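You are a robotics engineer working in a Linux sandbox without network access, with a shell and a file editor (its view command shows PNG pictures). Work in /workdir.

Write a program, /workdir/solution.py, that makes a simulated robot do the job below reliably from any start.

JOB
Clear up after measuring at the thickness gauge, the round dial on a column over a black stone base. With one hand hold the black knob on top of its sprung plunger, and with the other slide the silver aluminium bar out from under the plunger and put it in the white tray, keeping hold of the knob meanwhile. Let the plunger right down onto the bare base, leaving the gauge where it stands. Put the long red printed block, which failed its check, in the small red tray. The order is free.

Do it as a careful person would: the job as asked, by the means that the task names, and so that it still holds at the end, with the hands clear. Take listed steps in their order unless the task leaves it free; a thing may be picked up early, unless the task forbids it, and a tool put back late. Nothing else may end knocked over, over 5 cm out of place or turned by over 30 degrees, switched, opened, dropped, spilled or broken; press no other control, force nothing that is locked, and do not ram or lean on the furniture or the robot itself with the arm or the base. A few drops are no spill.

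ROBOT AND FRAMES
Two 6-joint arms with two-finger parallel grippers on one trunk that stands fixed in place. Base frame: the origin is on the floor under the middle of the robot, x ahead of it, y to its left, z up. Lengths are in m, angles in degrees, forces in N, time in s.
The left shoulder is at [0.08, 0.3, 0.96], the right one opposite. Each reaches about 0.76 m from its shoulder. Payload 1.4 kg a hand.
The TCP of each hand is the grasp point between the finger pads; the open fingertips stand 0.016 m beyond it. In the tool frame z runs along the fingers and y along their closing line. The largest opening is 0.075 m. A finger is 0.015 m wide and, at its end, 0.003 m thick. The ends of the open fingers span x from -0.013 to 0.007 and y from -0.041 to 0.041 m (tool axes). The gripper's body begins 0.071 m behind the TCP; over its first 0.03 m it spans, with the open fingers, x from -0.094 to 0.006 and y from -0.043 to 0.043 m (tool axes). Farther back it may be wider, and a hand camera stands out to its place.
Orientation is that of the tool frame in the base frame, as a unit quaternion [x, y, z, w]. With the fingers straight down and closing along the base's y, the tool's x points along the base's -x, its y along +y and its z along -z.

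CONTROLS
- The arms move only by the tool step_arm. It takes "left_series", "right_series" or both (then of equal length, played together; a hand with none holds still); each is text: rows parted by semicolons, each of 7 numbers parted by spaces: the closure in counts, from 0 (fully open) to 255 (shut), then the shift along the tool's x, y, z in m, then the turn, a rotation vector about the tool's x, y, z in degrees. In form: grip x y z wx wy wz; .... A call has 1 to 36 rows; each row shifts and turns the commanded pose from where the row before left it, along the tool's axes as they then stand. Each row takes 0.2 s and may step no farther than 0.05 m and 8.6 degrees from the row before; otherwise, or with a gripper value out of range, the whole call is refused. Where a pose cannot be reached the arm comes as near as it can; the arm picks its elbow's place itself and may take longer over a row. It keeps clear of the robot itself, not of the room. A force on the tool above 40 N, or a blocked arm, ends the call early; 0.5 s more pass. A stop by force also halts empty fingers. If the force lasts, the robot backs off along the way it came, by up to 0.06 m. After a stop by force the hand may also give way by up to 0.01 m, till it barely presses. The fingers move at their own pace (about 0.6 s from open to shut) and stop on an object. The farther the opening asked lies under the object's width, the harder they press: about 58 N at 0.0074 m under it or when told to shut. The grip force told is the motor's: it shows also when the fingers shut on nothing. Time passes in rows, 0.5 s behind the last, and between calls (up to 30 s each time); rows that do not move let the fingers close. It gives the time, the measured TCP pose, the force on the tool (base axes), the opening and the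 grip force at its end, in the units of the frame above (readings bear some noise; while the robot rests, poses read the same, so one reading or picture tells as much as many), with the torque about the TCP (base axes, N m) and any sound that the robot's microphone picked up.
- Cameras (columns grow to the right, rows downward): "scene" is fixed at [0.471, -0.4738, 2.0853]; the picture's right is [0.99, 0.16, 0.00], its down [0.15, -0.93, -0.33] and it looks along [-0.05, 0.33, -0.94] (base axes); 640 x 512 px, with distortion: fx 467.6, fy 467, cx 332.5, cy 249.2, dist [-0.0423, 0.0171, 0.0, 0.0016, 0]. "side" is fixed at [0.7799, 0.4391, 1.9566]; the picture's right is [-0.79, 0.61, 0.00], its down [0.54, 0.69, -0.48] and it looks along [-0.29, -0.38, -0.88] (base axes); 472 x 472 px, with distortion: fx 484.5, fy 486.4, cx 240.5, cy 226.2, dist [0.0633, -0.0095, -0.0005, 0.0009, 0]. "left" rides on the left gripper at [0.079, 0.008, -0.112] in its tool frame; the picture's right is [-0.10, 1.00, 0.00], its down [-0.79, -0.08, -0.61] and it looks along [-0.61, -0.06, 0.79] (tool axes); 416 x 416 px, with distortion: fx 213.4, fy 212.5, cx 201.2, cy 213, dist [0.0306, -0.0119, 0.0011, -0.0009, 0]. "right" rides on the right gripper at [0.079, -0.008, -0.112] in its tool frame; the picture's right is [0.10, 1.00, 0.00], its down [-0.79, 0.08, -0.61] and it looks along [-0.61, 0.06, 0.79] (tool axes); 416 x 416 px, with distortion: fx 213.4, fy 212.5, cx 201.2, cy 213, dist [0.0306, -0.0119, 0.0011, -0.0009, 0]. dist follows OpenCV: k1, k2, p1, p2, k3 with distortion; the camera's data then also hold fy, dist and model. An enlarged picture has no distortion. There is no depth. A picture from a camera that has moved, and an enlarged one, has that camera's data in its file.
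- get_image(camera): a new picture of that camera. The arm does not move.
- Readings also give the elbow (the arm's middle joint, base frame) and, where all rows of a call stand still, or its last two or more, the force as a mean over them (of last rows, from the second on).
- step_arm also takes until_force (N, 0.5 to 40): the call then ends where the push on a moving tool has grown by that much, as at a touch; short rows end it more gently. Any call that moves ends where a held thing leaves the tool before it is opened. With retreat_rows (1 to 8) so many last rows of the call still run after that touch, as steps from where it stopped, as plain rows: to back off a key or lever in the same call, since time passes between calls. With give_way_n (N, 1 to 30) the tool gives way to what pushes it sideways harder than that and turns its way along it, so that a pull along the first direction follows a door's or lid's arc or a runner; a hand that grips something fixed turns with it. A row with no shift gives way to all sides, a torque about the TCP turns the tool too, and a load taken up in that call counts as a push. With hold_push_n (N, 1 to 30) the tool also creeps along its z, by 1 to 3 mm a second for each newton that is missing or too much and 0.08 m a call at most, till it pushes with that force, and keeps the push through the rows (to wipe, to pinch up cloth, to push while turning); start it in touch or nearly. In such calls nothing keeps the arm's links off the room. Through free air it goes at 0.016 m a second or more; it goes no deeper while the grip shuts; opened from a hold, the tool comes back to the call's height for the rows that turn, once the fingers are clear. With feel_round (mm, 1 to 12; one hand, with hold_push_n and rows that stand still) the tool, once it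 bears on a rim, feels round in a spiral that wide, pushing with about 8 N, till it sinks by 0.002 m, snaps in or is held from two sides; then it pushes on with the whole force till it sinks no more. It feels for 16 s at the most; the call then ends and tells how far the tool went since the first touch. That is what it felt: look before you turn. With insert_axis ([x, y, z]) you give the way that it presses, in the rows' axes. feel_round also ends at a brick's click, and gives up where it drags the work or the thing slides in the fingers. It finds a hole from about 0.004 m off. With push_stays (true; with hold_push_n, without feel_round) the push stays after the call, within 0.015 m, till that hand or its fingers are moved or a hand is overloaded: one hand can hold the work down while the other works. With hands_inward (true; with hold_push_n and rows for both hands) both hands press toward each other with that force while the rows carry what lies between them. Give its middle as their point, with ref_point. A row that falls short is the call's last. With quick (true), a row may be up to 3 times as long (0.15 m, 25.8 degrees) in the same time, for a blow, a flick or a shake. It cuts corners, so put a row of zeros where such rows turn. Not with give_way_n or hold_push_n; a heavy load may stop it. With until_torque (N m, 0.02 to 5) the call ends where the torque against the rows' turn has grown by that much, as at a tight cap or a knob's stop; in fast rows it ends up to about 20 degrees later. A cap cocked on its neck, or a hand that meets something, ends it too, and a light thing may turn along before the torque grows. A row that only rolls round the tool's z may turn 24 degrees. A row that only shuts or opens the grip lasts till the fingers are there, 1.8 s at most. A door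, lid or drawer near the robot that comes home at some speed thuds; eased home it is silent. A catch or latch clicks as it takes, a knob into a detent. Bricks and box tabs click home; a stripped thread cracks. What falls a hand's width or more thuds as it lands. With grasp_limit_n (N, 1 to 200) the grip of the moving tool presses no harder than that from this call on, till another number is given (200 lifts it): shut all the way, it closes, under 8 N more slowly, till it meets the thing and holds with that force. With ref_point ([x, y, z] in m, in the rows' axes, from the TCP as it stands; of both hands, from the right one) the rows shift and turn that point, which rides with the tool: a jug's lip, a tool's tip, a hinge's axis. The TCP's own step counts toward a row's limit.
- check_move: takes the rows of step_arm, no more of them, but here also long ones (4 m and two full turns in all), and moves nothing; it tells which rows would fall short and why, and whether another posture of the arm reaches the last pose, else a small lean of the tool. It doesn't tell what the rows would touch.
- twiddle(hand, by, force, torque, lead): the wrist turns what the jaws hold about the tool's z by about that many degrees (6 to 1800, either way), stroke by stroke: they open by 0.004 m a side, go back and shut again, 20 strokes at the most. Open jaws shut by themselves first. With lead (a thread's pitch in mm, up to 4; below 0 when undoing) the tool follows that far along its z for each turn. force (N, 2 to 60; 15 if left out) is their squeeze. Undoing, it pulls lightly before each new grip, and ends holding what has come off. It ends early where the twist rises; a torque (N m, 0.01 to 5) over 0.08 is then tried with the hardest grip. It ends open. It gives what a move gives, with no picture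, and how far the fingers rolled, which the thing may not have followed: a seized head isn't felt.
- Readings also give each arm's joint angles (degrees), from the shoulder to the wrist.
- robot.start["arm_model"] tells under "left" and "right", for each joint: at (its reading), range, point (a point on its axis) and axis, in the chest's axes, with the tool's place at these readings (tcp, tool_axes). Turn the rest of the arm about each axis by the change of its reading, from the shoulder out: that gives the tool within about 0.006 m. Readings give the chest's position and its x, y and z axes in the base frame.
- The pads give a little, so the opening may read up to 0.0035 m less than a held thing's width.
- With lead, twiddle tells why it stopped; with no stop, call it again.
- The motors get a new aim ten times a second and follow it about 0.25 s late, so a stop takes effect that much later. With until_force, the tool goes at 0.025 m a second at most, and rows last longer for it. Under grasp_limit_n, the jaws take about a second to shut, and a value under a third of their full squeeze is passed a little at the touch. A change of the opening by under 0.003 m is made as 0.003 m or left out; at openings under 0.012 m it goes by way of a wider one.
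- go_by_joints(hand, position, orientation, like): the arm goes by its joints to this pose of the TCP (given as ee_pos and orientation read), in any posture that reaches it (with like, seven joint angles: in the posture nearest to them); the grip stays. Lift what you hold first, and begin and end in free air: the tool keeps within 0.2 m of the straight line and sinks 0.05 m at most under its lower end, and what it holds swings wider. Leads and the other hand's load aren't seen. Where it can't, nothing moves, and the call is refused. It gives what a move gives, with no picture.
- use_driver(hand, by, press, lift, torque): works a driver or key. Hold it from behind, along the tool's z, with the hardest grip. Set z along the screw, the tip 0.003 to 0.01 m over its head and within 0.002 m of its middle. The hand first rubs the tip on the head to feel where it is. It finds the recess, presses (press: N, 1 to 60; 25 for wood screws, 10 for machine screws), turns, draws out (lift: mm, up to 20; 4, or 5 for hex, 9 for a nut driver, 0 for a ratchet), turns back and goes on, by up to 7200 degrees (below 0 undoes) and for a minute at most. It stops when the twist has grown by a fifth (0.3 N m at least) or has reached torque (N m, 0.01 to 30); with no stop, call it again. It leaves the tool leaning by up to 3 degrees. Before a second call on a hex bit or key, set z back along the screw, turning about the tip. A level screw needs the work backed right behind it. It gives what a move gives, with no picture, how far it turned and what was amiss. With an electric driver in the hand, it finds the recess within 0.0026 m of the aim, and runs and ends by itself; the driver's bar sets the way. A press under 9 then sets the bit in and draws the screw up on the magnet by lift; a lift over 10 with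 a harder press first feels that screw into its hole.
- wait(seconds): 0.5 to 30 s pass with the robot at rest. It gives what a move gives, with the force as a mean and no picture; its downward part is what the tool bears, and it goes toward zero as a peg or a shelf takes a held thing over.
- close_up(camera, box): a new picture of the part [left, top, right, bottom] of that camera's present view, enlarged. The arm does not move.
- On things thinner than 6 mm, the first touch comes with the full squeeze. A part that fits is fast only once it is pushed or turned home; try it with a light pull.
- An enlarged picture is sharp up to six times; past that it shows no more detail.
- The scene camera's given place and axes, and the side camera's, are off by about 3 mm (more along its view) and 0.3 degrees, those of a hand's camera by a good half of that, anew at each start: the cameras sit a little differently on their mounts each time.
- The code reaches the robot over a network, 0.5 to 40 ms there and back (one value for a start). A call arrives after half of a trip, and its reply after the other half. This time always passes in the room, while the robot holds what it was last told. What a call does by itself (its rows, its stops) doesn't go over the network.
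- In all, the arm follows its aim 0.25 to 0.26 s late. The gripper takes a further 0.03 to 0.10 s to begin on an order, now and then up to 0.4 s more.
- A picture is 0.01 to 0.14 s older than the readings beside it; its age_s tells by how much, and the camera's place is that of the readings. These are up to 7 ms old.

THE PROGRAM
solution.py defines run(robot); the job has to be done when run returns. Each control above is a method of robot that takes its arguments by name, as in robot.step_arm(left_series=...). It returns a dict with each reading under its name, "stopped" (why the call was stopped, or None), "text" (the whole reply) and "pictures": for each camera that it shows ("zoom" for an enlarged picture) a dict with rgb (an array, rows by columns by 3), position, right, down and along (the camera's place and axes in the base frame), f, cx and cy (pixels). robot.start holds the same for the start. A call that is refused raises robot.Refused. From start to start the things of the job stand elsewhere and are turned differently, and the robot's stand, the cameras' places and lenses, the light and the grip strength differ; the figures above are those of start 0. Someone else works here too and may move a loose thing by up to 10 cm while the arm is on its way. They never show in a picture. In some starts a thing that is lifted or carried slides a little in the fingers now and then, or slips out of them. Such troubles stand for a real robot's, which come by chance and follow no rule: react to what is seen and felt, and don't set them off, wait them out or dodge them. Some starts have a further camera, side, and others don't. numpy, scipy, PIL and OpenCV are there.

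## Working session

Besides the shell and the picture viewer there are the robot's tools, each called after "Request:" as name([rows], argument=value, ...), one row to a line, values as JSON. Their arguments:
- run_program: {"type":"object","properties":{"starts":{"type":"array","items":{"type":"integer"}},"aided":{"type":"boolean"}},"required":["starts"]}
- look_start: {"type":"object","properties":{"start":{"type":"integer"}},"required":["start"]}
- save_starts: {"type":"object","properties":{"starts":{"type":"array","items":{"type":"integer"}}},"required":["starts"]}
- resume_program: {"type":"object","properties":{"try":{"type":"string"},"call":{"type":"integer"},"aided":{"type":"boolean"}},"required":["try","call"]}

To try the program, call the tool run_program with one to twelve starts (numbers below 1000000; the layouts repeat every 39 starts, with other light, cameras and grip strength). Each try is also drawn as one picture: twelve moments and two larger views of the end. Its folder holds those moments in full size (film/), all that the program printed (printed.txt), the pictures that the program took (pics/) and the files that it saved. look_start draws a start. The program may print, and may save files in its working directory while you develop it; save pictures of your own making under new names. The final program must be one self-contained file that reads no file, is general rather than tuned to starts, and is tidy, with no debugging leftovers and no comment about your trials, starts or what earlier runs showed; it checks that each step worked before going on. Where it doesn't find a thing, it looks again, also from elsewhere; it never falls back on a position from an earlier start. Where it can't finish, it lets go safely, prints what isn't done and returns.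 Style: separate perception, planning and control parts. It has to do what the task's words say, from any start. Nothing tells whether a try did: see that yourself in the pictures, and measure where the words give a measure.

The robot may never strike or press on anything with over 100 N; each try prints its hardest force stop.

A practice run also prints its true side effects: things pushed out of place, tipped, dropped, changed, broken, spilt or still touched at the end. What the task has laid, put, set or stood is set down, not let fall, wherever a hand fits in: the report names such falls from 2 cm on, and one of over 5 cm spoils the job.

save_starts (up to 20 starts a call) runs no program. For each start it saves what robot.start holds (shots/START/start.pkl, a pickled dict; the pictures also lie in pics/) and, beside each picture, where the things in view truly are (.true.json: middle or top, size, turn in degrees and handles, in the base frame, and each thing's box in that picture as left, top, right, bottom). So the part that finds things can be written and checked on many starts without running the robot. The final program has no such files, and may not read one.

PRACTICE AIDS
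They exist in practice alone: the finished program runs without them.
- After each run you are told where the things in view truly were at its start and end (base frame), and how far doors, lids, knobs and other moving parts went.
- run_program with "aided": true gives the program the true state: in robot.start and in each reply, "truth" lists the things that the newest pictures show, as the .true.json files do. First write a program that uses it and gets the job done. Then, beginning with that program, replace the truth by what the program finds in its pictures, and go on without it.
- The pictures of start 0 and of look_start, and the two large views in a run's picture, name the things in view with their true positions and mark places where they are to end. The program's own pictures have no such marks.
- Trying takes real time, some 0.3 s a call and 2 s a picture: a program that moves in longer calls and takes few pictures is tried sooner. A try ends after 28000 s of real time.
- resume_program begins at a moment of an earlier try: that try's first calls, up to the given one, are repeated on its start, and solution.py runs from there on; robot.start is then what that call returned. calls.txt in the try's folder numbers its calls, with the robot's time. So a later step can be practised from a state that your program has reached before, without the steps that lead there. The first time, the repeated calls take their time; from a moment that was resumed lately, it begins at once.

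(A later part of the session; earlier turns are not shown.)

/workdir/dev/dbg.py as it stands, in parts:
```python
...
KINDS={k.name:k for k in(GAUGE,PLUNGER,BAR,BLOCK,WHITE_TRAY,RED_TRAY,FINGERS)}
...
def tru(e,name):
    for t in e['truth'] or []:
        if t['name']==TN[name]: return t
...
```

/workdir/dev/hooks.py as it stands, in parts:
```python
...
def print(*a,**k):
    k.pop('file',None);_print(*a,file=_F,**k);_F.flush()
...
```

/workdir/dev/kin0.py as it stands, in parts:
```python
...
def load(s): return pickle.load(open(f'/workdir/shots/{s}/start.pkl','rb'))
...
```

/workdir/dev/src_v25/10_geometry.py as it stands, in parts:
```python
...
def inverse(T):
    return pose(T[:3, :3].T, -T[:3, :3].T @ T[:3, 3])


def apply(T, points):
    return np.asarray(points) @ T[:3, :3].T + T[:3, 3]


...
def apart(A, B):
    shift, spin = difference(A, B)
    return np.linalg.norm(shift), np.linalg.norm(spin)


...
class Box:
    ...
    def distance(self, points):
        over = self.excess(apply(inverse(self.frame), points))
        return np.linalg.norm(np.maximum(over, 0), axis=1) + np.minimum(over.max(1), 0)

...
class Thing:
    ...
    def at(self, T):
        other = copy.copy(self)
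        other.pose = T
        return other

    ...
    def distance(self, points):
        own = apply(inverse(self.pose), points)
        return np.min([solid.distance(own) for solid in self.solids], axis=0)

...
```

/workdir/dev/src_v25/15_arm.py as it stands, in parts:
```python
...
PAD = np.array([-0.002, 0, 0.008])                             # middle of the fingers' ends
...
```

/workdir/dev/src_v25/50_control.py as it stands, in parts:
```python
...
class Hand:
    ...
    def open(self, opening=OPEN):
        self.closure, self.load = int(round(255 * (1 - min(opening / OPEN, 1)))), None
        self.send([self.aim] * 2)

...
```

View /tmp/a.png

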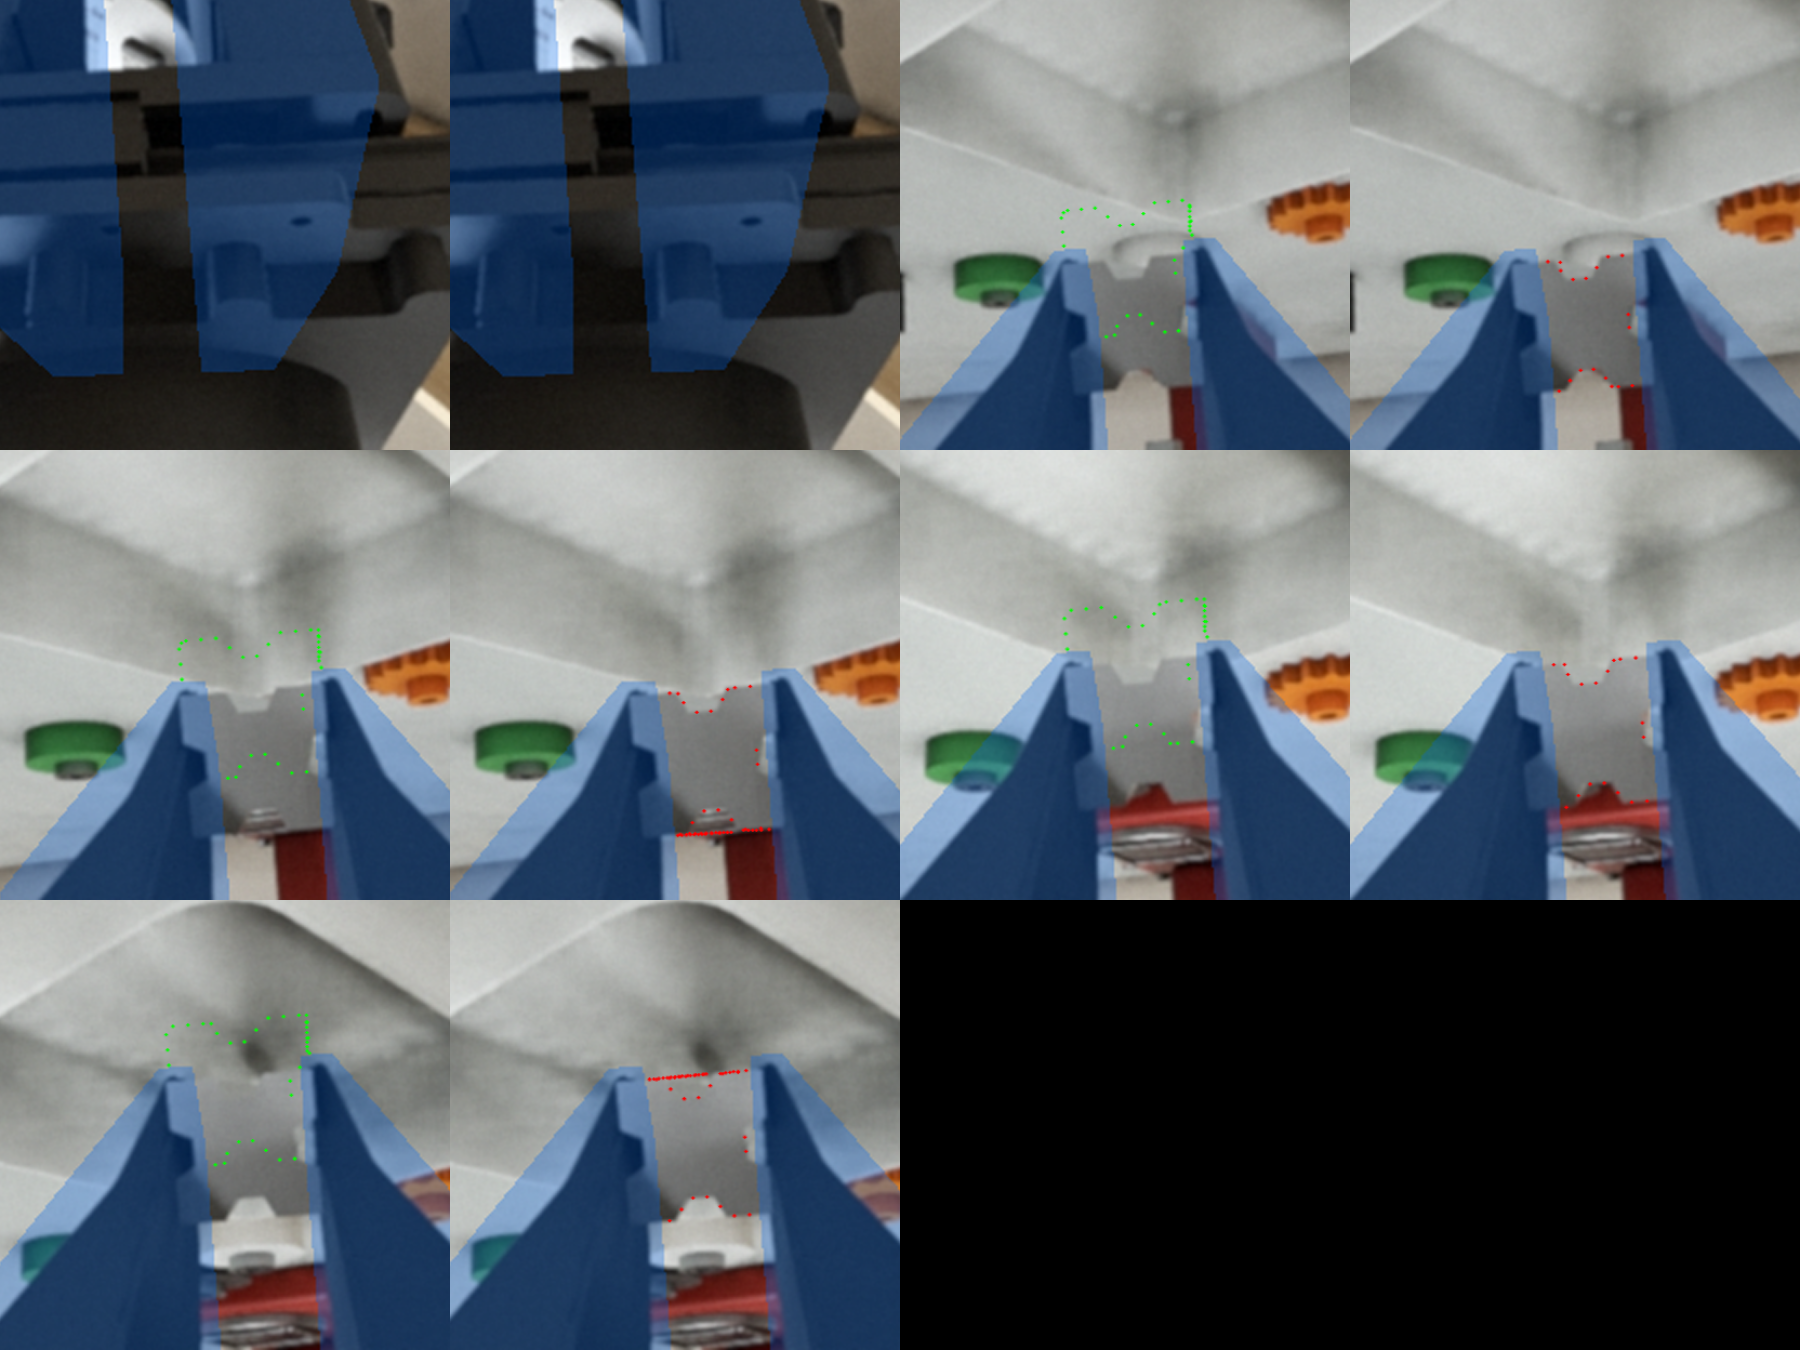

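```bash
cd /workdir/dev; export OMP_NUM_THREADS=1; ls ../runs/*/log.pkl | wc -l; cat > w2.py <<'E'
from dbg import *
out=[]
for f in sorted(glob.glob('/workdir/runs/*/log.pkl')):
    if int(os.path.basename(os.path.dirname(f))[:3])<40: continue
    try: L=pickle.load(open(f,'rb'))['fits']
    except Exception: continue
    prev={}
    for k,e in enumerate(L):
        cam=e.get('cam')
        if cam not in('left','right'): continue
        H=e['hands'][cam]
        held=[(n,T) for n,T in e['bl'] if n in('bar','block') and KINDS[n].at(T).distance(apply(H[0],PAD)[None])[0]<0.012 and H[3]<0.0715 and min(abs(H[3]-w) for w in ((0.0193,) if n=='bar' else (0.0393,0.0693,0.0243)))<0.0015]
        if not held: prev.pop(cam,None);continue
        n,T=held[0];load=inverse(H[0])@T
        if cam in prev and prev[cam][0]==n and prev[cam][2]!=e['t']:
            out.append(dict(run=f.split('/')[-2],k=k,e=e,name=n,prior=prev[cam][1],post=load))
        prev[cam]=(n,load,e['t'])
print(len(out),sum(o['name']=='bar' for o in out))
pickle.dump(out,open('/tmp/loads.pkl','wb'))
for o in out:
    d,a=apart(o['prior'],o['post'])
    if a>3 or d>0.005:
        t=tru(o['e'],o['name']);H=o['e']['hands'][o['e']['cam']][0]
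        tl=lambda T:np.degrees(np.arcsin((H@T)[2,0]*np.sign(T[2,0])))
        print(o['run'],o['k'],o['name'],'d %.0f a %.0f'%(1e3*d,a),'tilt %.0f -> %.0f'%(tl(o['prior']),tl(o['post'])),'true',t and t.get('tilt'))
E
PYTHONPATH=.:$PYTHONPATH python w2.py
```

```text
150
124 72
065_start2035 61 bar d 17 a 6 tilt -15 -> -9 true 13
065_start2035 62 bar d 33 a 9 tilt -15 -> -24 true 19
071_start2049 44 block d 2 a 4 tilt -12 -> -16 true 12
075_start897 54 bar d 3 a 4 tilt -5 -> -10 true 11
076_start897 55 bar d 1 a 3 tilt -5 -> -8 true 10
```

```bash
cd /workdir/dev; ls; cmp ../solution.py final_v25.py && echo same; wc -l src/*; cat src/20_picture.py
```

```text
a3.py
a4.py
base.py
blind.py
cal1.py
cal2.py
cal3.py
cal4.py
d1.py
d2.py
dbg.py
e1.py
e2.py
e20.py
e21.py
e3.py
e4.py
e5.py
e6.py
e7.py
e8.py
ed.py
edge.py
em.py
f1.py
f2.py
f3.py
f4.py
final_v17.py
final_v18.py
final_v20.py
final_v21.py
final_v22.py
final_v23.py
final_v24.py
final_v25.py
fl.py
fl2.py
fv.py
g1.py
gb.py
herr.pkl
hooks.py
hp.py
ih.py
ih2.py
inject.py
inject_droop.py
inject_drop.py
inject_low.py
inject_moved.py
inject_short.py
kin0.py
lay.py
m1.py
m10.py
m11.py
m12.py
m13.py
m14.py
m15.py
m16.py
m17.py
m18.py
m19.py
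m2.py
m3.py
m4.py
m5.py
m6.py
m7.py
m8.py
m9.py
mk.sh
mont.py
o1
o2
only_block.py
p1.py
p2.py
p3.py
q1.py
q10.py
q11.py
q12.py
q13.py
q14.py
q15.py
q16.py
q2.py
q3.py
q4.py
q5.py
q6.py
q7.py
q8.py
q9.py
r1.py
r2.py
resume.py
show.py
src
src_v10
src_v11
src_v12
src_v13
src_v14
src_v15
src_v16
src_v17
src_v18
src_v19
src_v20
src_v21
src_v22
src_v23
src_v24
src_v25
t1.py
tri.py
v1.py
v2.py
v3.py
v4.py
v5.py
v6.py
v7.py
w1.py
w2.py
x1.py
x2.py
x_crowd.py
x_drag.py
x_push.py
zm.py
same
   381 src/10_geometry.py
   144 src/15_arm.py
   243 src/20_picture.py
   139 src/25_search.py
   334 src/30_eyes.py
   193 src/40_paths.py
   520 src/45_plans.py
   190 src/50_control.py
   749 src/60_job.py
  2893 total
# ======================================================================================
# Perception: pictures, and fitting the shapes to the edges in them
# ======================================================================================

FAINT = 0.012                      # slope of log brightness per pixel that half counts as an edge
WASHED_OUT = 0.25                  # how much the edge of a pale thing counts where a picture is pure white
BY_CHANCE = 0.45                   # share of a thing's edges that a wrong fit may find borne out


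def sample(image, uv):
    """Bilinear values of an image at a two-dimensional array of pixel positions."""
    return cv2.remap(image, uv.astype(np.float32), None, cv2.INTER_LINEAR)


class Picture:
    """An undistorted picture with its camera."""

    def __init__(self, data):
        self.rgb = np.asarray(data["rgb"])
        self.eye = np.array(data["position"], float)
        self.axes = np.array([data["right"], data["down"], data["along"]], float)
        self.f = data["f"]
        self.centre = np.array([data["cx"], data["cy"]]) - 0.5
        self.size = np.array(self.rgb.shape[1::-1])
        self.covered = np.zeros(self.rgb.shape[:2], np.uint8)
        self._slopes, self._fields = None, {}

    def move(self, T):
        self.eye, self.axes = apply(T, self.eye), self.axes @ T[:3, :3].T

    def depth(self, points):
        return (points - self.eye) @ self.axes[2]

    def project(self, points):
        own = (points - self.eye) @ self.axes.T
        return self.centre + self.f * own[..., :2] / np.maximum(own[..., 2:], 0.01)

    def fill(self, mask, points, value=1):
        """Paints the convex hull of some points."""
        hull = cv2.convexHull(np.round(self.project(points)).astype(np.int32))
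        cv2.fillConvexPoly(mask, hull, value)

    def shows(self, points, border=3):
        """Which points lie in the picture and are not covered by the robot."""
        uv = np.round(self.project(points)).astype(int)
        inside = (uv >= border).all(1) & (uv < self.size - border).all(1) & (self.depth(points) > 0.02)
        uv = np.clip(uv, 0, self.size - 1)
        return inside & (self.covered[uv[:, 1], uv[:, 0]] == 0)

    def is_white(self, uv):
        """Which of these pixels lie amid pure white."""
        around = uv[:, None] + np.array(list(itertools.product((-1.5, 0, 1.5), repeat=2)))
        return sample(self.rgb, around).min((1, 2)) > 246

    @property
    def slopes(self):
        """Slopes of each colour's log brightness along the columns and along the rows."""
        if self._slopes is None:
            level = cv2.GaussianBlur(np.log(self.rgb.astype(np.float32) + 25), (0, 0), 0.8)
            self._slopes = [cv2.Sobel(level, -1, 1 - k, k, scale=0.125) for k in (0, 1)]
        return self._slopes

    def edge_field(self, blur):
        """Thinned edges as blurred vectors of doubled angle; plain texture averages out in it."""
        if not self._fields:
            gx, gy = self.slopes
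            doubled = np.dstack([(gx * gx - gy * gy).mean(2), (2 * gx * gy).mean(2)])
            doubled = cv2.GaussianBlur(doubled, (0, 0), 0.7)
            power = np.linalg.norm(doubled, axis=2) + 1e-12
            angle = np.arctan2(doubled[..., 1], doubled[..., 0]) / 2
            grid = np.dstack(np.meshgrid(*map(np.arange, self.size)))
            across = np.dstack([np.cos(angle), np.sin(angle)])
            crest = (power >= sample(power, grid + across)) & (power >= sample(power, grid - across))
            self._fields[0] = doubled * (crest / (power + FAINT ** 2))[..., None]
        if blur not in self._fields:
            self._fields[blur] = cv2.GaussianBlur(self._fields[0], (0, 0), blur) * np.float32(2.5 * blur)
        return self._fields[blur]

    def edges_across(self, uv, normals, reach):
        """Offsets and strengths (0 to 1) of the edges that cross short lines along the normals."""
        offsets = np.arange(-reach, reach + 0.1, 0.5)
        tangents = normals[:, ::-1] * (1, -1)
        line = uv[:, None] + offsets[:, None] * normals[:, None]
        gx, gy = (sum(sample(g, line + k * tangents[:, None]) for k in (-1.5, 0, 1.5)) / 3 for g in self.slopes)
        nx, ny = normals[:, 0, None, None], normals[:, 1, None, None]
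        across = np.sqrt(((gx * nx + gy * ny) ** 2).mean(2))
        lengthwise = np.sqrt(((gx * ny - gy * nx) ** 2).mean(2))
        before, here, after = across[:, :-2], across[:, 1:-1], across[:, 2:]
        power = np.maximum(here - 1.5 * lengthwise[:, 1:-1], 0) ** 2
        strength = power / (power + FAINT ** 2) * ((here >= before) & (here > after))
        fine = 0.25 * (after - before) / np.maximum(2 * here - before - after, 1e-9)
        return offsets[1:-1] + np.clip(fine, -0.25, 0.25), strength


class Freedoms:
    """Ways in which some of the fitted things may move together. Each row of twists is a
    shift (m) and a rotation vector (degrees) about the pivot, as large as is to be expected."""

    def __init__(self, members, pivot, twists):
        self.members, self.pivot, self.twists = list(members), np.asarray(pivot), np.atleast_2d(twists)

    def motion(self, amounts):
        twist = amounts @ self.twists
        rotation = turn(twist[3:], 1)
        return pose(rotation, self.pivot - rotation @ self.pivot + twist[:3])

    def velocities(self, points):
        return self.twists[:, :3] + np.cross(np.radians(self.twists[:, 3:]), (points - self.pivot)[:, None])


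def sliding(members, pivot, spread, spread_yaw):
    """The freedoms of things that lie on a level surface."""
    return Freedoms(members, pivot, np.diag([spread, spread, 0, 0, 0, spread_yaw])[[0, 1, 5]])


def floating(members, pivot, spread, spread_turn):
    return Freedoms(members, pivot, np.diag([spread] * 3 + [spread_turn] * 3))


class Fit:
    """Moves things within their freedoms until their edges lie on those of a picture.
    Afterwards .things holds them as found, .seen how many points of each one's edges are in
    view, and .support which share of these the picture bears out."""

    def __init__(self, picture, things, freedoms, blockers=()):
        self.picture, self.start, self.freedoms, self.blockers = picture, things, freedoms, list(blockers)
        ends = np.cumsum([0] + [len(group.twists) for group in freedoms])
        self.slices = [slice(a, b) for a, b in zip(ends, ends[1:])]
        self.amounts, self.certainty = np.zeros(ends[-1]), np.eye(ends[-1])
        self.things, self.score = things, 0.0
        self.support, self.seen = np.zeros(len(things)), np.zeros(len(things), int)

    def placed(self, amounts):
        poses = [thing.pose for thing in self.start]
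        for group, part in zip(self.freedoms, self.slices):
            motion = group.motion(amounts[part])
            for k in group.members:
                poses[k] = motion @ poses[k]
        return [thing.at(T) for thing, T in zip(self.start, poses)]

    def linearised(self, amounts, spacing):
        """Visible edge points: pixel, normal, owner, and the pixel's change with each amount."""
        picture, things = self.picture, self.placed(amounts)
        parts = [thing.edges(picture.eye, spacing * max(picture.depth(thing.middle), 0.08) / picture.f)
                 for thing in things]
        points, directions = (np.vstack(column) for column in zip(*parts))
        owner = np.repeat(np.arange(len(things)), [len(part[0]) for part in parts])
        uv = picture.project(points)
        tangents = (picture.project(points + 1e-4 * directions) - uv) * (picture.depth(points) / picture.f)[:, None]
        length = np.linalg.norm(tangents, axis=1)
        keep = picture.shows(points) & (np.diff(np.cumsum(np.minimum(length / 0.5e-4, 1)) // 1, prepend=0) > 0)
        for thing in things + self.blockers:
            keep[keep] = ~thing.hides(picture.eye, points[keep])
        points, uv, owner = points[keep], uv[keep], owner[keep]
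        normals = (tangents[keep] / length[keep, None])[:, ::-1] * (1, -1)
        change = np.zeros((len(uv), 2, len(amounts)))
        for group, part in zip(self.freedoms, self.slices):
            own = np.isin(owner, group.members)
            nudged = picture.project(points[own, None] + 0.01 * group.velocities(points[own]))
            change[own, :, part] = (nudged - uv[own, None]).transpose(0, 2, 1) / 0.01
        return uv, normals, owner, change

    def guesses(self, count):
        """The best few amounts from a random search that narrows over ever sharper edges."""
        uv, normals, _, change = self.linearised(self.amounts, 7)
        if len(uv) < 10:
            return []
        random = np.random.default_rng(0)
        pick = random.permutation(len(uv))[:220]
        uv, normals, change = uv[pick], normals[pick], change[pick]
        doubled = np.stack([normals[:, 0] ** 2 - normals[:, 1] ** 2, 2 * normals[:, 0] * normals[:, 1]], 1)
        across = np.einsum("ni,nik->nk", normals, change)
        stiffness, ways = np.linalg.eigh(across.T @ across / len(uv))
        pixels = np.sqrt(np.maximum(stiffness, 1e-9))
        flat = change.reshape(-1, len(self.amounts)).T.astype(np.float32)

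        def rate(amounts, blur):
            at = uv.astype(np.float32) + (amounts.astype(np.float32) @ flat).reshape(len(amounts), -1, 2)
            value = np.einsum("mni,ni->m", sample(self.picture.edge_field(blur), at), doubled) / len(uv)
            return value - 0.004 * (amounts ** 2).sum(1)

        def best(amounts, blur, most):
            order = amounts[np.argsort(-rate(amounts, blur))[:1500]]
            kept = []
            while len(order) and len(kept) < most:
                kept.append(order[0])
                order = order[np.linalg.norm((order - order[0]) @ ways * pixels, axis=1) > blur]
            return np.array(kept)

        blurs = [blur for blur in (8, 5, 3, 2, 1.5) if blur <= max(pixels.max() / 2, 2)]
        kept = best(1.3 * random.standard_normal((8000, len(self.amounts))), blurs[0], 80)
        for blur, most in zip(np.repeat(blurs, 2), itertools.chain((60, 40, 30), itertools.repeat(20))):
            steps = random.standard_normal((4000, len(self.amounts))) * np.minimum(0.6 * blur / pixels, 0.6)
            kept = best(np.vstack([kept, kept[np.arange(4000) % len(kept)] + steps @ ways.T]), blur, most)
        return kept[:count]

    def refined(self, amounts, widths):
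        """A copy whose edges are drawn onto the picture's, counting those within a narrowing width."""
        result = Fit(self.picture, self.start, self.freedoms, self.blockers)
        for width in widths:
            uv, normals, owner, change = self.linearised(amounts, 4)
            if len(uv) < 10:
                return result
            offsets, strength = self.picture.edges_across(uv, normals, np.ceil(3 * width + 1))
            across = np.einsum("ni,nik->nk", normals, change)
            step = np.zeros(len(amounts))
            for _ in range(4):
                near = strength * np.exp(-0.5 * ((offsets - (across @ step)[:, None]) / width) ** 2)
                total = near.sum(1)
                aim = (near * offsets).sum(1) / (total + 1e-9)
                weighted = across.T * (total / (total + 0.25)) * 0.1 / width ** 2
                certainty = weighted @ across + np.eye(len(step))
                step = np.linalg.solve(certainty, weighted @ aim - amounts)
            amounts = amounts + step
        found, pale = near.max(1), np.array([thing.colour == "pale" for thing in self.start])
        counts = np.where(pale[owner] & self.picture.is_white(uv), WASHED_OUT, 1)
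        result.amounts, result.certainty, result.things = amounts, certainty, self.placed(amounts)
        result.seen = np.bincount(owner, minlength=len(self.start))
        result.support = np.bincount(owner, found, len(pale)) / np.maximum(np.bincount(owner, counts, len(pale)), 1)
        result.score = found.sum() / (len(found) + 10) - 0.003 * amounts @ amounts - result.clash
        return result

    def solved(self, tries=5):
        results = [self.refined(guess, (3, 2, 1.3)) for guess in [self.amounts, *self.guesses(tries)]]
        return self.refined(max(results, key=lambda result: result.score).amounts, (1.3, 1.0, 1.0))

    @property
    def clash(self):
        """What is taken off the support because things would pass through the walls of trays."""
        return max(overlap(self.things, self.blockers) - 0.001, 0) / 0.015

    @property
    def evidence(self):
        """By how many edge points the first thing is borne out beyond what chance gives."""
        return (self.support[0] - self.clash - BY_CHANCE) * self.seen[0]


def likeliest(picture, guesses, freedom, blockers):
    """The best of the fits of one thing that start from several guesses."""
    return max((Fit(picture, [guess], [freedom], blockers).solved(3) for guess in guesses),
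               key=lambda fit: fit.evidence)
```

```bash
cd /workdir/dev; cat src/30_eyes.py
```

```text
# ======================================================================================
# Perception: where the hands and the things truly are
# ======================================================================================

ERROR_SPREAD = np.array([0.7, 0.7, 0.5, 3.0, 1.8, 1.8] + [0.0035] * 3 + [0.6] * 3)
ERROR_DRIFT = np.array([0.3, 0.3, 0.3, 0.8, 0.9, 0.7] + [0.0025] * 3 + [0.4] * 3)
FIRM_SEAT = np.array([0.0015, 0.0004, 0.0015, 0.5, 2, 0.5])    # play of a held thing, in the tool's axes
LOOSE_SEAT = np.array([0.008, 0.0005, 0.008, 0.7, 5, 0.7])
SLIPS = ((0, 0), (-10, 0), (10, 0), (-20, 0), (20, 0), (0, 0.018), (0, -0.018))     # its tilts and slides
SURPRISING, MOVED = 4, 0.01        # an arm seems off by so many spreads: allow that things were moved by so much
LIKELY, SURE, CERTAIN, BEYOND_DOUBT = 0.4, 0.5, 0.62, 0.78     # shares of a thing's edges that a picture bears out


class Calibration:
    """A Kalman filter over the errors of one arm, which drift as its posture changes. In the first
    posture, q, the shift of the arm makes up for what the joints' offsets do to the TCP."""

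    def __init__(self, side, q):
        self.arm, self.posture = Arm(side), q
        ties = np.eye(12)
        ties[6:9, :6] = -self.slopes(q)[:3, :6]
        self.covariance = ties @ np.diag(ERROR_SPREAD ** 2) @ ties.T
        self.prior = self.arm, self.posture, self.covariance
        self.mount = None          # correction of the camera's place, in the tool frame

    def unlearn(self):
        self.arm, self.posture, self.covariance = self.prior

    def slopes(self, q):
        """How the tool shifts and turns with each error."""
        here = self.arm.tool(q)
        others = (Arm(self.arm.side, self.arm.errors + step) for step in np.diag(0.01 * ERROR_SPREAD))
        return np.array([np.concatenate(difference(here, arm.tool(q))) for arm in others]).T / (0.01 * ERROR_SPREAD)

    def doubt(self, q):
        """Six shifts and turns by which the tool may be off in this posture."""
        travelled = np.linalg.norm(q - self.posture)
        self.covariance = self.covariance + np.diag(ERROR_DRIFT ** 2) * min(0.06 + travelled / 60, 1.5)
        self.posture, slopes = q, self.slopes(q)
        return np.linalg.cholesky(slopes @ self.covariance @ slopes.T)

    def learn(self, true_pose, doubt, remaining):
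        """Takes in a measured pose of the tool, and the covariance that remains of the doubt."""
        gain = self.covariance @ self.slopes(self.posture).T @ np.linalg.inv(doubt @ doubt.T)
        for _ in range(4):
            miss = np.concatenate(difference(self.arm.tool(self.posture), true_pose))
            self.arm = Arm(self.arm.side, self.arm.errors + gain @ miss)
        self.covariance = self.covariance - gain @ doubt @ (np.eye(6) - remaining) @ (gain @ doubt).T


def plunger_on(T, height):
    """The plunger of a gauge, with its foot at a height over the base."""
    return PLUNGER.at(T @ standing(PLUNGER_X, 0, 0, STONE + height))


def gauge_with_parts(T):
    """The gauge as after measuring: the bar lies across the base, under the plunger."""
    return [GAUGE.at(T), plunger_on(T, BAR.size[2]), BAR.at(T @ standing(PLUNGER_X + 0.003, 0, 90, STONE))]


def own_freedoms(things, spread):
    """How things may lie other than thought. The first stands on the bench; the others lie on
    or in it, and go along with it."""
    groups = []
    for k, thing in enumerate(things[1:], 1):
        along, across = thing.pose[:3, 0], thing.pose[:3, 1]
        if thing.name == "plunger":
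            groups.append(Freedoms([k], thing.middle, np.r_[2 * spread * Z, 0, 0, 0]))
        elif things[0].name == "gauge" and lies_on(thing, things[0]):
            groups.append(Freedoms([k], thing.middle, [np.r_[6 * spread * along, 0, 0, 0],
                                                       np.r_[spread / 2 * across, 0, 0, 0], np.r_[0, 0, 0, 2 * Z]]))
        else:
            groups.append(floating([k], thing.middle, 2 * spread, 1500 * spread))
    return groups + [sliding(range(len(things)), things[0].middle, spread, 500 * spread)]


def shows_through(picture, thing, trays):
    """The share of the edges of trays behind a thing that the picture shows all the same."""
    bare, behind = (Fit(picture, trays, [], front).refined(np.zeros(0), (1.5,)) for front in ([], [thing]))
    return (bare.support @ bare.seen - behind.support @ behind.seen) / (bare.seen.sum() - behind.seen.sum() + 20)


def fit_resting(picture, guesses, others):
    """The likeliest way in which a thing rests, or None; the first guess may settle it. Edges
    that the trays among the other things account for do not count."""
    trays, masked = [other for other in others if len(other.walls)], copy.deepcopy(picture)
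    for column, row in Fit(picture, trays, []).linearised(np.zeros(0), 2)[0].round().astype(int).tolist():
        cv2.circle(masked.covered, (column, row), 2, 1, -1)
    fits = []
    for guess in guesses:
        level = Freedoms([0], guess.middle, np.diag([0.005, 0.005, 0.001, 0.7, 0.7, 5]))
        fit = likeliest(masked, [guess], level if guess.level else floating([0], guess.middle, 0.003, 4), others)
        found = fit.things[0]
        if found.level == guess.level and shows_through(picture, found, trays) < SURE:
            if guess is guesses[0] and fit.support[0] - fit.clash > BEYOND_DOUBT:
                return fit
            fits.append((colour_share(picture, found), fit))
    least = max([0.5, *(share - 0.15 for share, _ in fits)])
    return max((fit for share, fit in fits if share > least), key=lambda fit: fit.evidence, default=None)


class Eyes:
    """Keeps the poses of the things, by name, and brings them up to date from pictures."""

    def __init__(self, rig):
        self.rig, self.things = rig, {}
        self.doubted = set()       # names of the things that may have gone from their poses
        self.witnesses = {}        # of each thing: the cameras that can make it out where it is
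        self.homes = {}            # of each thing: where it was first seen
        self.handled = set()       # names of the trays that a hand may have moved
        self.bench = None          # pose of the bench's front edge
        self.overhead = [camera for camera in ("scene", "side") if camera in rig.robot.start["pictures"]]

    def __getitem__(self, kind):
        return self.things[kind.name]

    def knows(self, kind):
        return kind.name in self.things

    def trusts(self, kind):
        return self.knows(kind) and kind.name not in self.doubted

    def keep(self, *things):
        self.things.update({thing.name: thing for thing in things})
        self.doubted -= {thing.name for thing in things}

    def doubt(self, kind):
        self.doubted.add(kind.name)

    def forget(self, *kinds):
        for kind in kinds:
            self.things.pop(kind.name, None)

    def others(self, *kinds):
        return [thing for name, thing in self.things.items() if name not in [kind.name for kind in kinds]]

    def home(self, tray):
        """Where a tray belongs. Unless it has been moved, by whomever, its latest pose tells that best."""
        now = self[tray].pose
        first = min((self.homes[tray.name] @ pose(turn(Z, yaw)) for yaw in (0, 180)), key=lambda T: apart(T, now)[1])
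        return first if tray.name in self.handled or 0.03 < apart(first, now)[0] < 0.12 else now

    def gauge_parts(self):
        return [GAUGE, PLUNGER] + [BAR] * (self.knows(BAR) and lies_on(self[BAR], self[GAUGE]))

    def bearers(self, kind):
        """A list of the one thing that this lies on or in, or leans against; empty on the bare bench."""
        return bearers(self[kind], self.others(kind, PLUNGER))

    def placed(self, picture, camera):
        """Puts a hand's camera where it truly is, for a picture that has it where it is read."""
        hand = self.rig.hands.get(camera)
        if hand:
            mount = pose() if hand.calibration.mount is None else hand.calibration.mount
            picture.move(hand.pose @ mount @ inverse(hand.read_pose))
        return picture

    def frame(self, camera, points, margin):
        """The part of a camera's view that holds the points, with a margin round them."""
        whole = Picture(self.rig.robot.start["pictures"][camera])
        if camera in self.rig.hands:
            hand = self.rig.hands[camera]
            whole.move(hand.read_pose @ inverse(hand.first_pose))
        if points is None:
            return [0, 0, *whole.size.tolist()]
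        uv = self.placed(whole, camera).project(points)
        span = np.ptp(uv, axis=0) + 2 * margin * whole.f / max(np.median(whole.depth(points)), 0.1)
        size = whole.size * np.clip((span / whole.size).max(), 0.2, 1)
        corner = np.clip((uv.min(0) + uv.max(0) - size) / 2, 0, whole.size - size)
        return np.concatenate([corner, corner + size]).astype(int).tolist()

    def picture(self, camera, points=None, margin=0.0):
        """A close-up of some points, or the whole view, with what the robot covers in it marked."""
        reply = self.rig.robot.close_up(camera=camera, box=self.frame(camera, points, margin))
        picture = self.placed(Picture(reply["pictures"]["zoom"]), camera)
        for side, hand in self.rig.hands.items():
            for finger in (-1, 1):
                points = apply(hand.pose, finger_points(FINGER, hand.opening, finger))
                if (picture.depth(points) > 0.02).all():
                    picture.fill(picture.covered, points)
            body = carried(hand.pose, PALM) if side == camera else hand.spheres() + (0, 0, 0, 0.008)
            for *centre, radius in body[picture.depth(body[:, :3]) > 0.04]:
                column, row = picture.project(np.array(centre)).astype(int).tolist()
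                cv2.circle(picture.covered, (column, row), int(radius * picture.f / picture.depth(centre)), 1, -1)
        picture.covered = cv2.dilate(picture.covered, np.ones((7, 7), np.uint8))
        return picture

    def blockers(self, things):
        return self.others(*things) + [hand.held for hand in self.rig.hands.values() if hand.load]

    def exposed(self, camera, thing):
        """Whether a fixed camera has a thing in view, past the robot."""
        whole, corners = Picture(self.rig.robot.start["pictures"][camera]), thing.corners()
        spheres = np.vstack([hand.spheres() for hand in self.rig.hands.values()])
        spans = np.linalg.norm(whole.project(corners)[:, None] - whole.project(spheres[:, :3]), axis=2)
        free = (spans > (spheres[:, 3] + 0.01) * whole.f / whole.depth(spheres[:, :3])).all(1)
        return (free & whole.shows(corners)).mean() > 0.8

    def examine(self, camera, guess):
        """Fits a thing in a close-up. Gives it, back on the bench, with its parts, and how sure that is.
        The slant of a hand's camera is told by that of the thing."""
        things = gauge_with_parts(guess.pose) if guess.name == GAUGE.name else [guess]
        picture = self.picture(camera, np.vstack([thing.corners() for thing in things]), 0.034)
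        errors = (0.004, 0.15) if camera in self.overhead else (0.005, 2.0)
        freedoms = own_freedoms(things, 0.008) + [floating(range(len(things)), picture.eye, *errors)]
        fit = Fit(picture, things, freedoms, self.blockers(things)).solved()
        first, sight = fit.things[0], fit.things[0].middle - picture.eye
        if camera not in self.overhead:
            sight = Rotation.align_vectors([Z], [first.pose[:3, 2]])[0].apply(sight)
        place = picture.eye + sight * (guess.middle[2] - picture.eye[2]) / sight[2]
        levelled = standing(*place[:2], yaw_of(first.pose), guess.pose[2, 3]) @ inverse(first.pose)
        sure = fit.support @ fit.seen / max(fit.seen.sum(), 1) - fit.clash - overflow(picture, first, fit.blockers)
        sure *= min(fit.seen[0] / 60, colour_share(picture, first) / 0.6, 1)
        if guess.name == BLOCK.name and sure > SURE:
            hollow = Fit(picture, [RED_TRAY.at(first.pose)], [floating([0], first.middle, 0.004, 2)]).solved()
            sure *= hollow.support[0] < SURE
        return [thing.at(levelled @ thing.pose) for thing in fit.things], sure

    def search(self, kind, camera):
        """Looks for a thing all over the bench, where most of it would be in view and there is room for it."""
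        picture, best, surest = self.picture(camera), None, SURE
        known = [other for other in self.others(kind, PLUNGER) if self.trusts(other)]

        def taken(thing):
            return any(np.linalg.norm((thing.middle - other.middle)[:2]) < 0.03
                       or other.name == GAUGE.name and overlap([other], [thing]) > 0.012 for other in known)

        for guess in (guess for shape in stances(kind) for guess in candidates(picture, shape, self.bench, 8)):
            if not taken(guess) and open_share(picture, guess, known) > 0.6:
                things, sure = self.examine(camera, guess)
                if sure > surest and not taken(things[0]):
                    best, surest = things, sure
                if surest > CERTAIN:
                    break
        if best:
            self.keep(*best)
            self.witnesses[kind.name] = {camera}
            self.homes.setdefault(kind.name, best[0].pose)
        return bool(best)

    def confirm(self, kind):
        """Checks from above that a thing is where it was. Unless it is in doubt, it is taken to
        have stayed while the robot hides it from its witnesses."""
        cameras = [camera for camera in self.overhead if self.knows(kind) and self.exposed(camera, self[kind])]
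        fits = {camera: self.examine(camera, self[kind]) for camera in cameras}
        sightings = {camera: things for camera, (things, sure) in fits.items() if sure > SURE}
        witnesses = self.witnesses.get(kind.name, set(self.overhead))
        if sightings:
            self.witnesses[kind.name] = witnesses.difference(cameras).union(sightings)
            things = next(iter(sightings.values()))
            if not self.trusts(kind) or apart(things[0].pose, self[kind].pose)[0] > 0.015:
                self.keep(*things)
        elif witnesses.intersection(cameras):
            self.doubt(kind)
        return self.trusts(kind)

    def find(self, kind):
        return self.confirm(kind) or any(self.search(kind, camera) for camera in self.overhead)

    def measure_mount(self, hand):
        """Finds from the open fingers how the hand's camera sits."""
        fingers = FINGERS.at(hand.pose)
        picture = self.picture(hand.side, apply(hand.pose, np.vstack([wire.points for wire in FINGERS.solids])), 0.005)
        picture.covered[:] = 0
        fit = Fit(picture, [fingers], [floating([0], picture.eye, 0.0012, 0.12)]).solved()
        if fit.score > LIKELY:
            hand.calibration.mount = inverse(fit.things[0].pose) @ hand.pose

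    def measure_load(self, hand, picture):
        """Finds how the load sits in the fingers; it may have slid or tipped in them."""
        here, held = hand.pose, hand.held
        pad, across = apply(here, PAD), here[:3, 1]
        firm, loose = (Freedoms([0], pad, np.kron(np.eye(2), here[:3, :3].T) * play[:, None])
                       for play in (FIRM_SEAT, LOOSE_SEAT))
        fit = likeliest(picture, [held], firm, self.others())
        if fit.support[0] < BEYOND_DOUBT:
            guesses = [held.at(shifted(swivel(pad, tilt, across) @ held.pose, slide * np.cross(across, Z)))
                       for tilt, slide in SLIPS]
            slipped = likeliest(picture, guesses, loose, self.others())
            if slipped.support[0] > SURE and slipped.evidence > fit.evidence + 8:
                fit = slipped
        if fit.support[0] > LIKELY:
            hand.load = held.at(inverse(here) @ fit.things[0].pose)

    def look(self, hand, *kinds, spread=0.002):
        """Measures with the hand's camera where the hand truly is beside these things, how they
        lie, and how its load sits. Gives those of them that the picture bears out."""
        if hand.calibration.mount is None and hand.opening > OPEN - 0.001:
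            self.measure_mount(hand)
        things, load = [self[kind] for kind in kinds], [hand.held] if hand.load else []
        here, doubt = hand.pose, hand.calibration.doubt(hand.joints)
        errors = Freedoms(range(len(things)), here[:3, 3], doubt.T)
        margin = 0.01 + 2 * np.linalg.norm(doubt[:3], axis=1).max()
        picture = self.picture(hand.side, np.vstack([thing.corners() for thing in things + load]), margin)
        if load:
            self.measure_load(hand, picture)
        for play in (spread, MOVED):
            fit = Fit(picture, things, own_freedoms(things, play) + [errors], self.blockers(things)).solved()
            if fit.support[0] < LIKELY or np.linalg.norm(fit.amounts[-6:]) < SURPRISING:
                break
        least = SURE if kinds[0].name in (BLOCK.name, BAR.name) else LIKELY
        least += overflow(picture, fit.things[0], fit.blockers)
        if fit.seen[0] < 30 or fit.support[0] < least or colour_share(picture, fit.things[0], load) < 0.5:
            return []
        error = errors.motion(fit.amounts[-6:])
        hand.calibration.learn(inverse(error) @ here, doubt, np.linalg.inv(fit.certainty)[-6:, -6:])
        seen = [k for k in range(len(things)) if fit.support[k] > LIKELY]
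        self.keep(*(fit.things[k].at(inverse(error) @ fit.things[k].pose) for k in seen))
        return [kinds[k] for k in seen]

    def hangs_on(self, hand, tray, since):
        """Whether a tray has come along with the hand, which has risen from a pose."""
        guesses = [self[tray], tray.at(hand.pose @ inverse(since) @ self[tray].pose)]
        halfway = between(guesses[0].pose, guesses[1].pose, 0.5)[:3, 3]
        picture = self.picture(hand.side, np.vstack([guess.corners() for guess in guesses]), 0.005)
        fit = likeliest(picture, guesses, floating([0], halfway, 0.0025, 2), self.blockers([tray]))
        return fit.support[0] > LIKELY and fit.things[0].pose[2, 3] > halfway[2]

    def look_round(self, hand, kind, reach, least):
        """Whether the hand's camera finds a thing at rest within reach of its pose. On the bare
        bench it has to be certain; on or in another thing, it has to have the least support."""
        others = self.others(kind)
        guesses = list(resting_places(self[kind], others, reach))
        picture = self.picture(hand.side, np.vstack([guess.corners() for guess in guesses]), 0.005)
        fit = fit_resting(picture, guesses, others)
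        if fit and fit.evidence > 15:
            found = fit.things[0].resting(fit.start[0].pose[2, 3]) if fit.things[0].level else fit.things[0]
            if fit.support[0] > (least if bearers(found, others) else CERTAIN):
                self.keep(found)
                return True
        self.doubt(kind)
        return False
```

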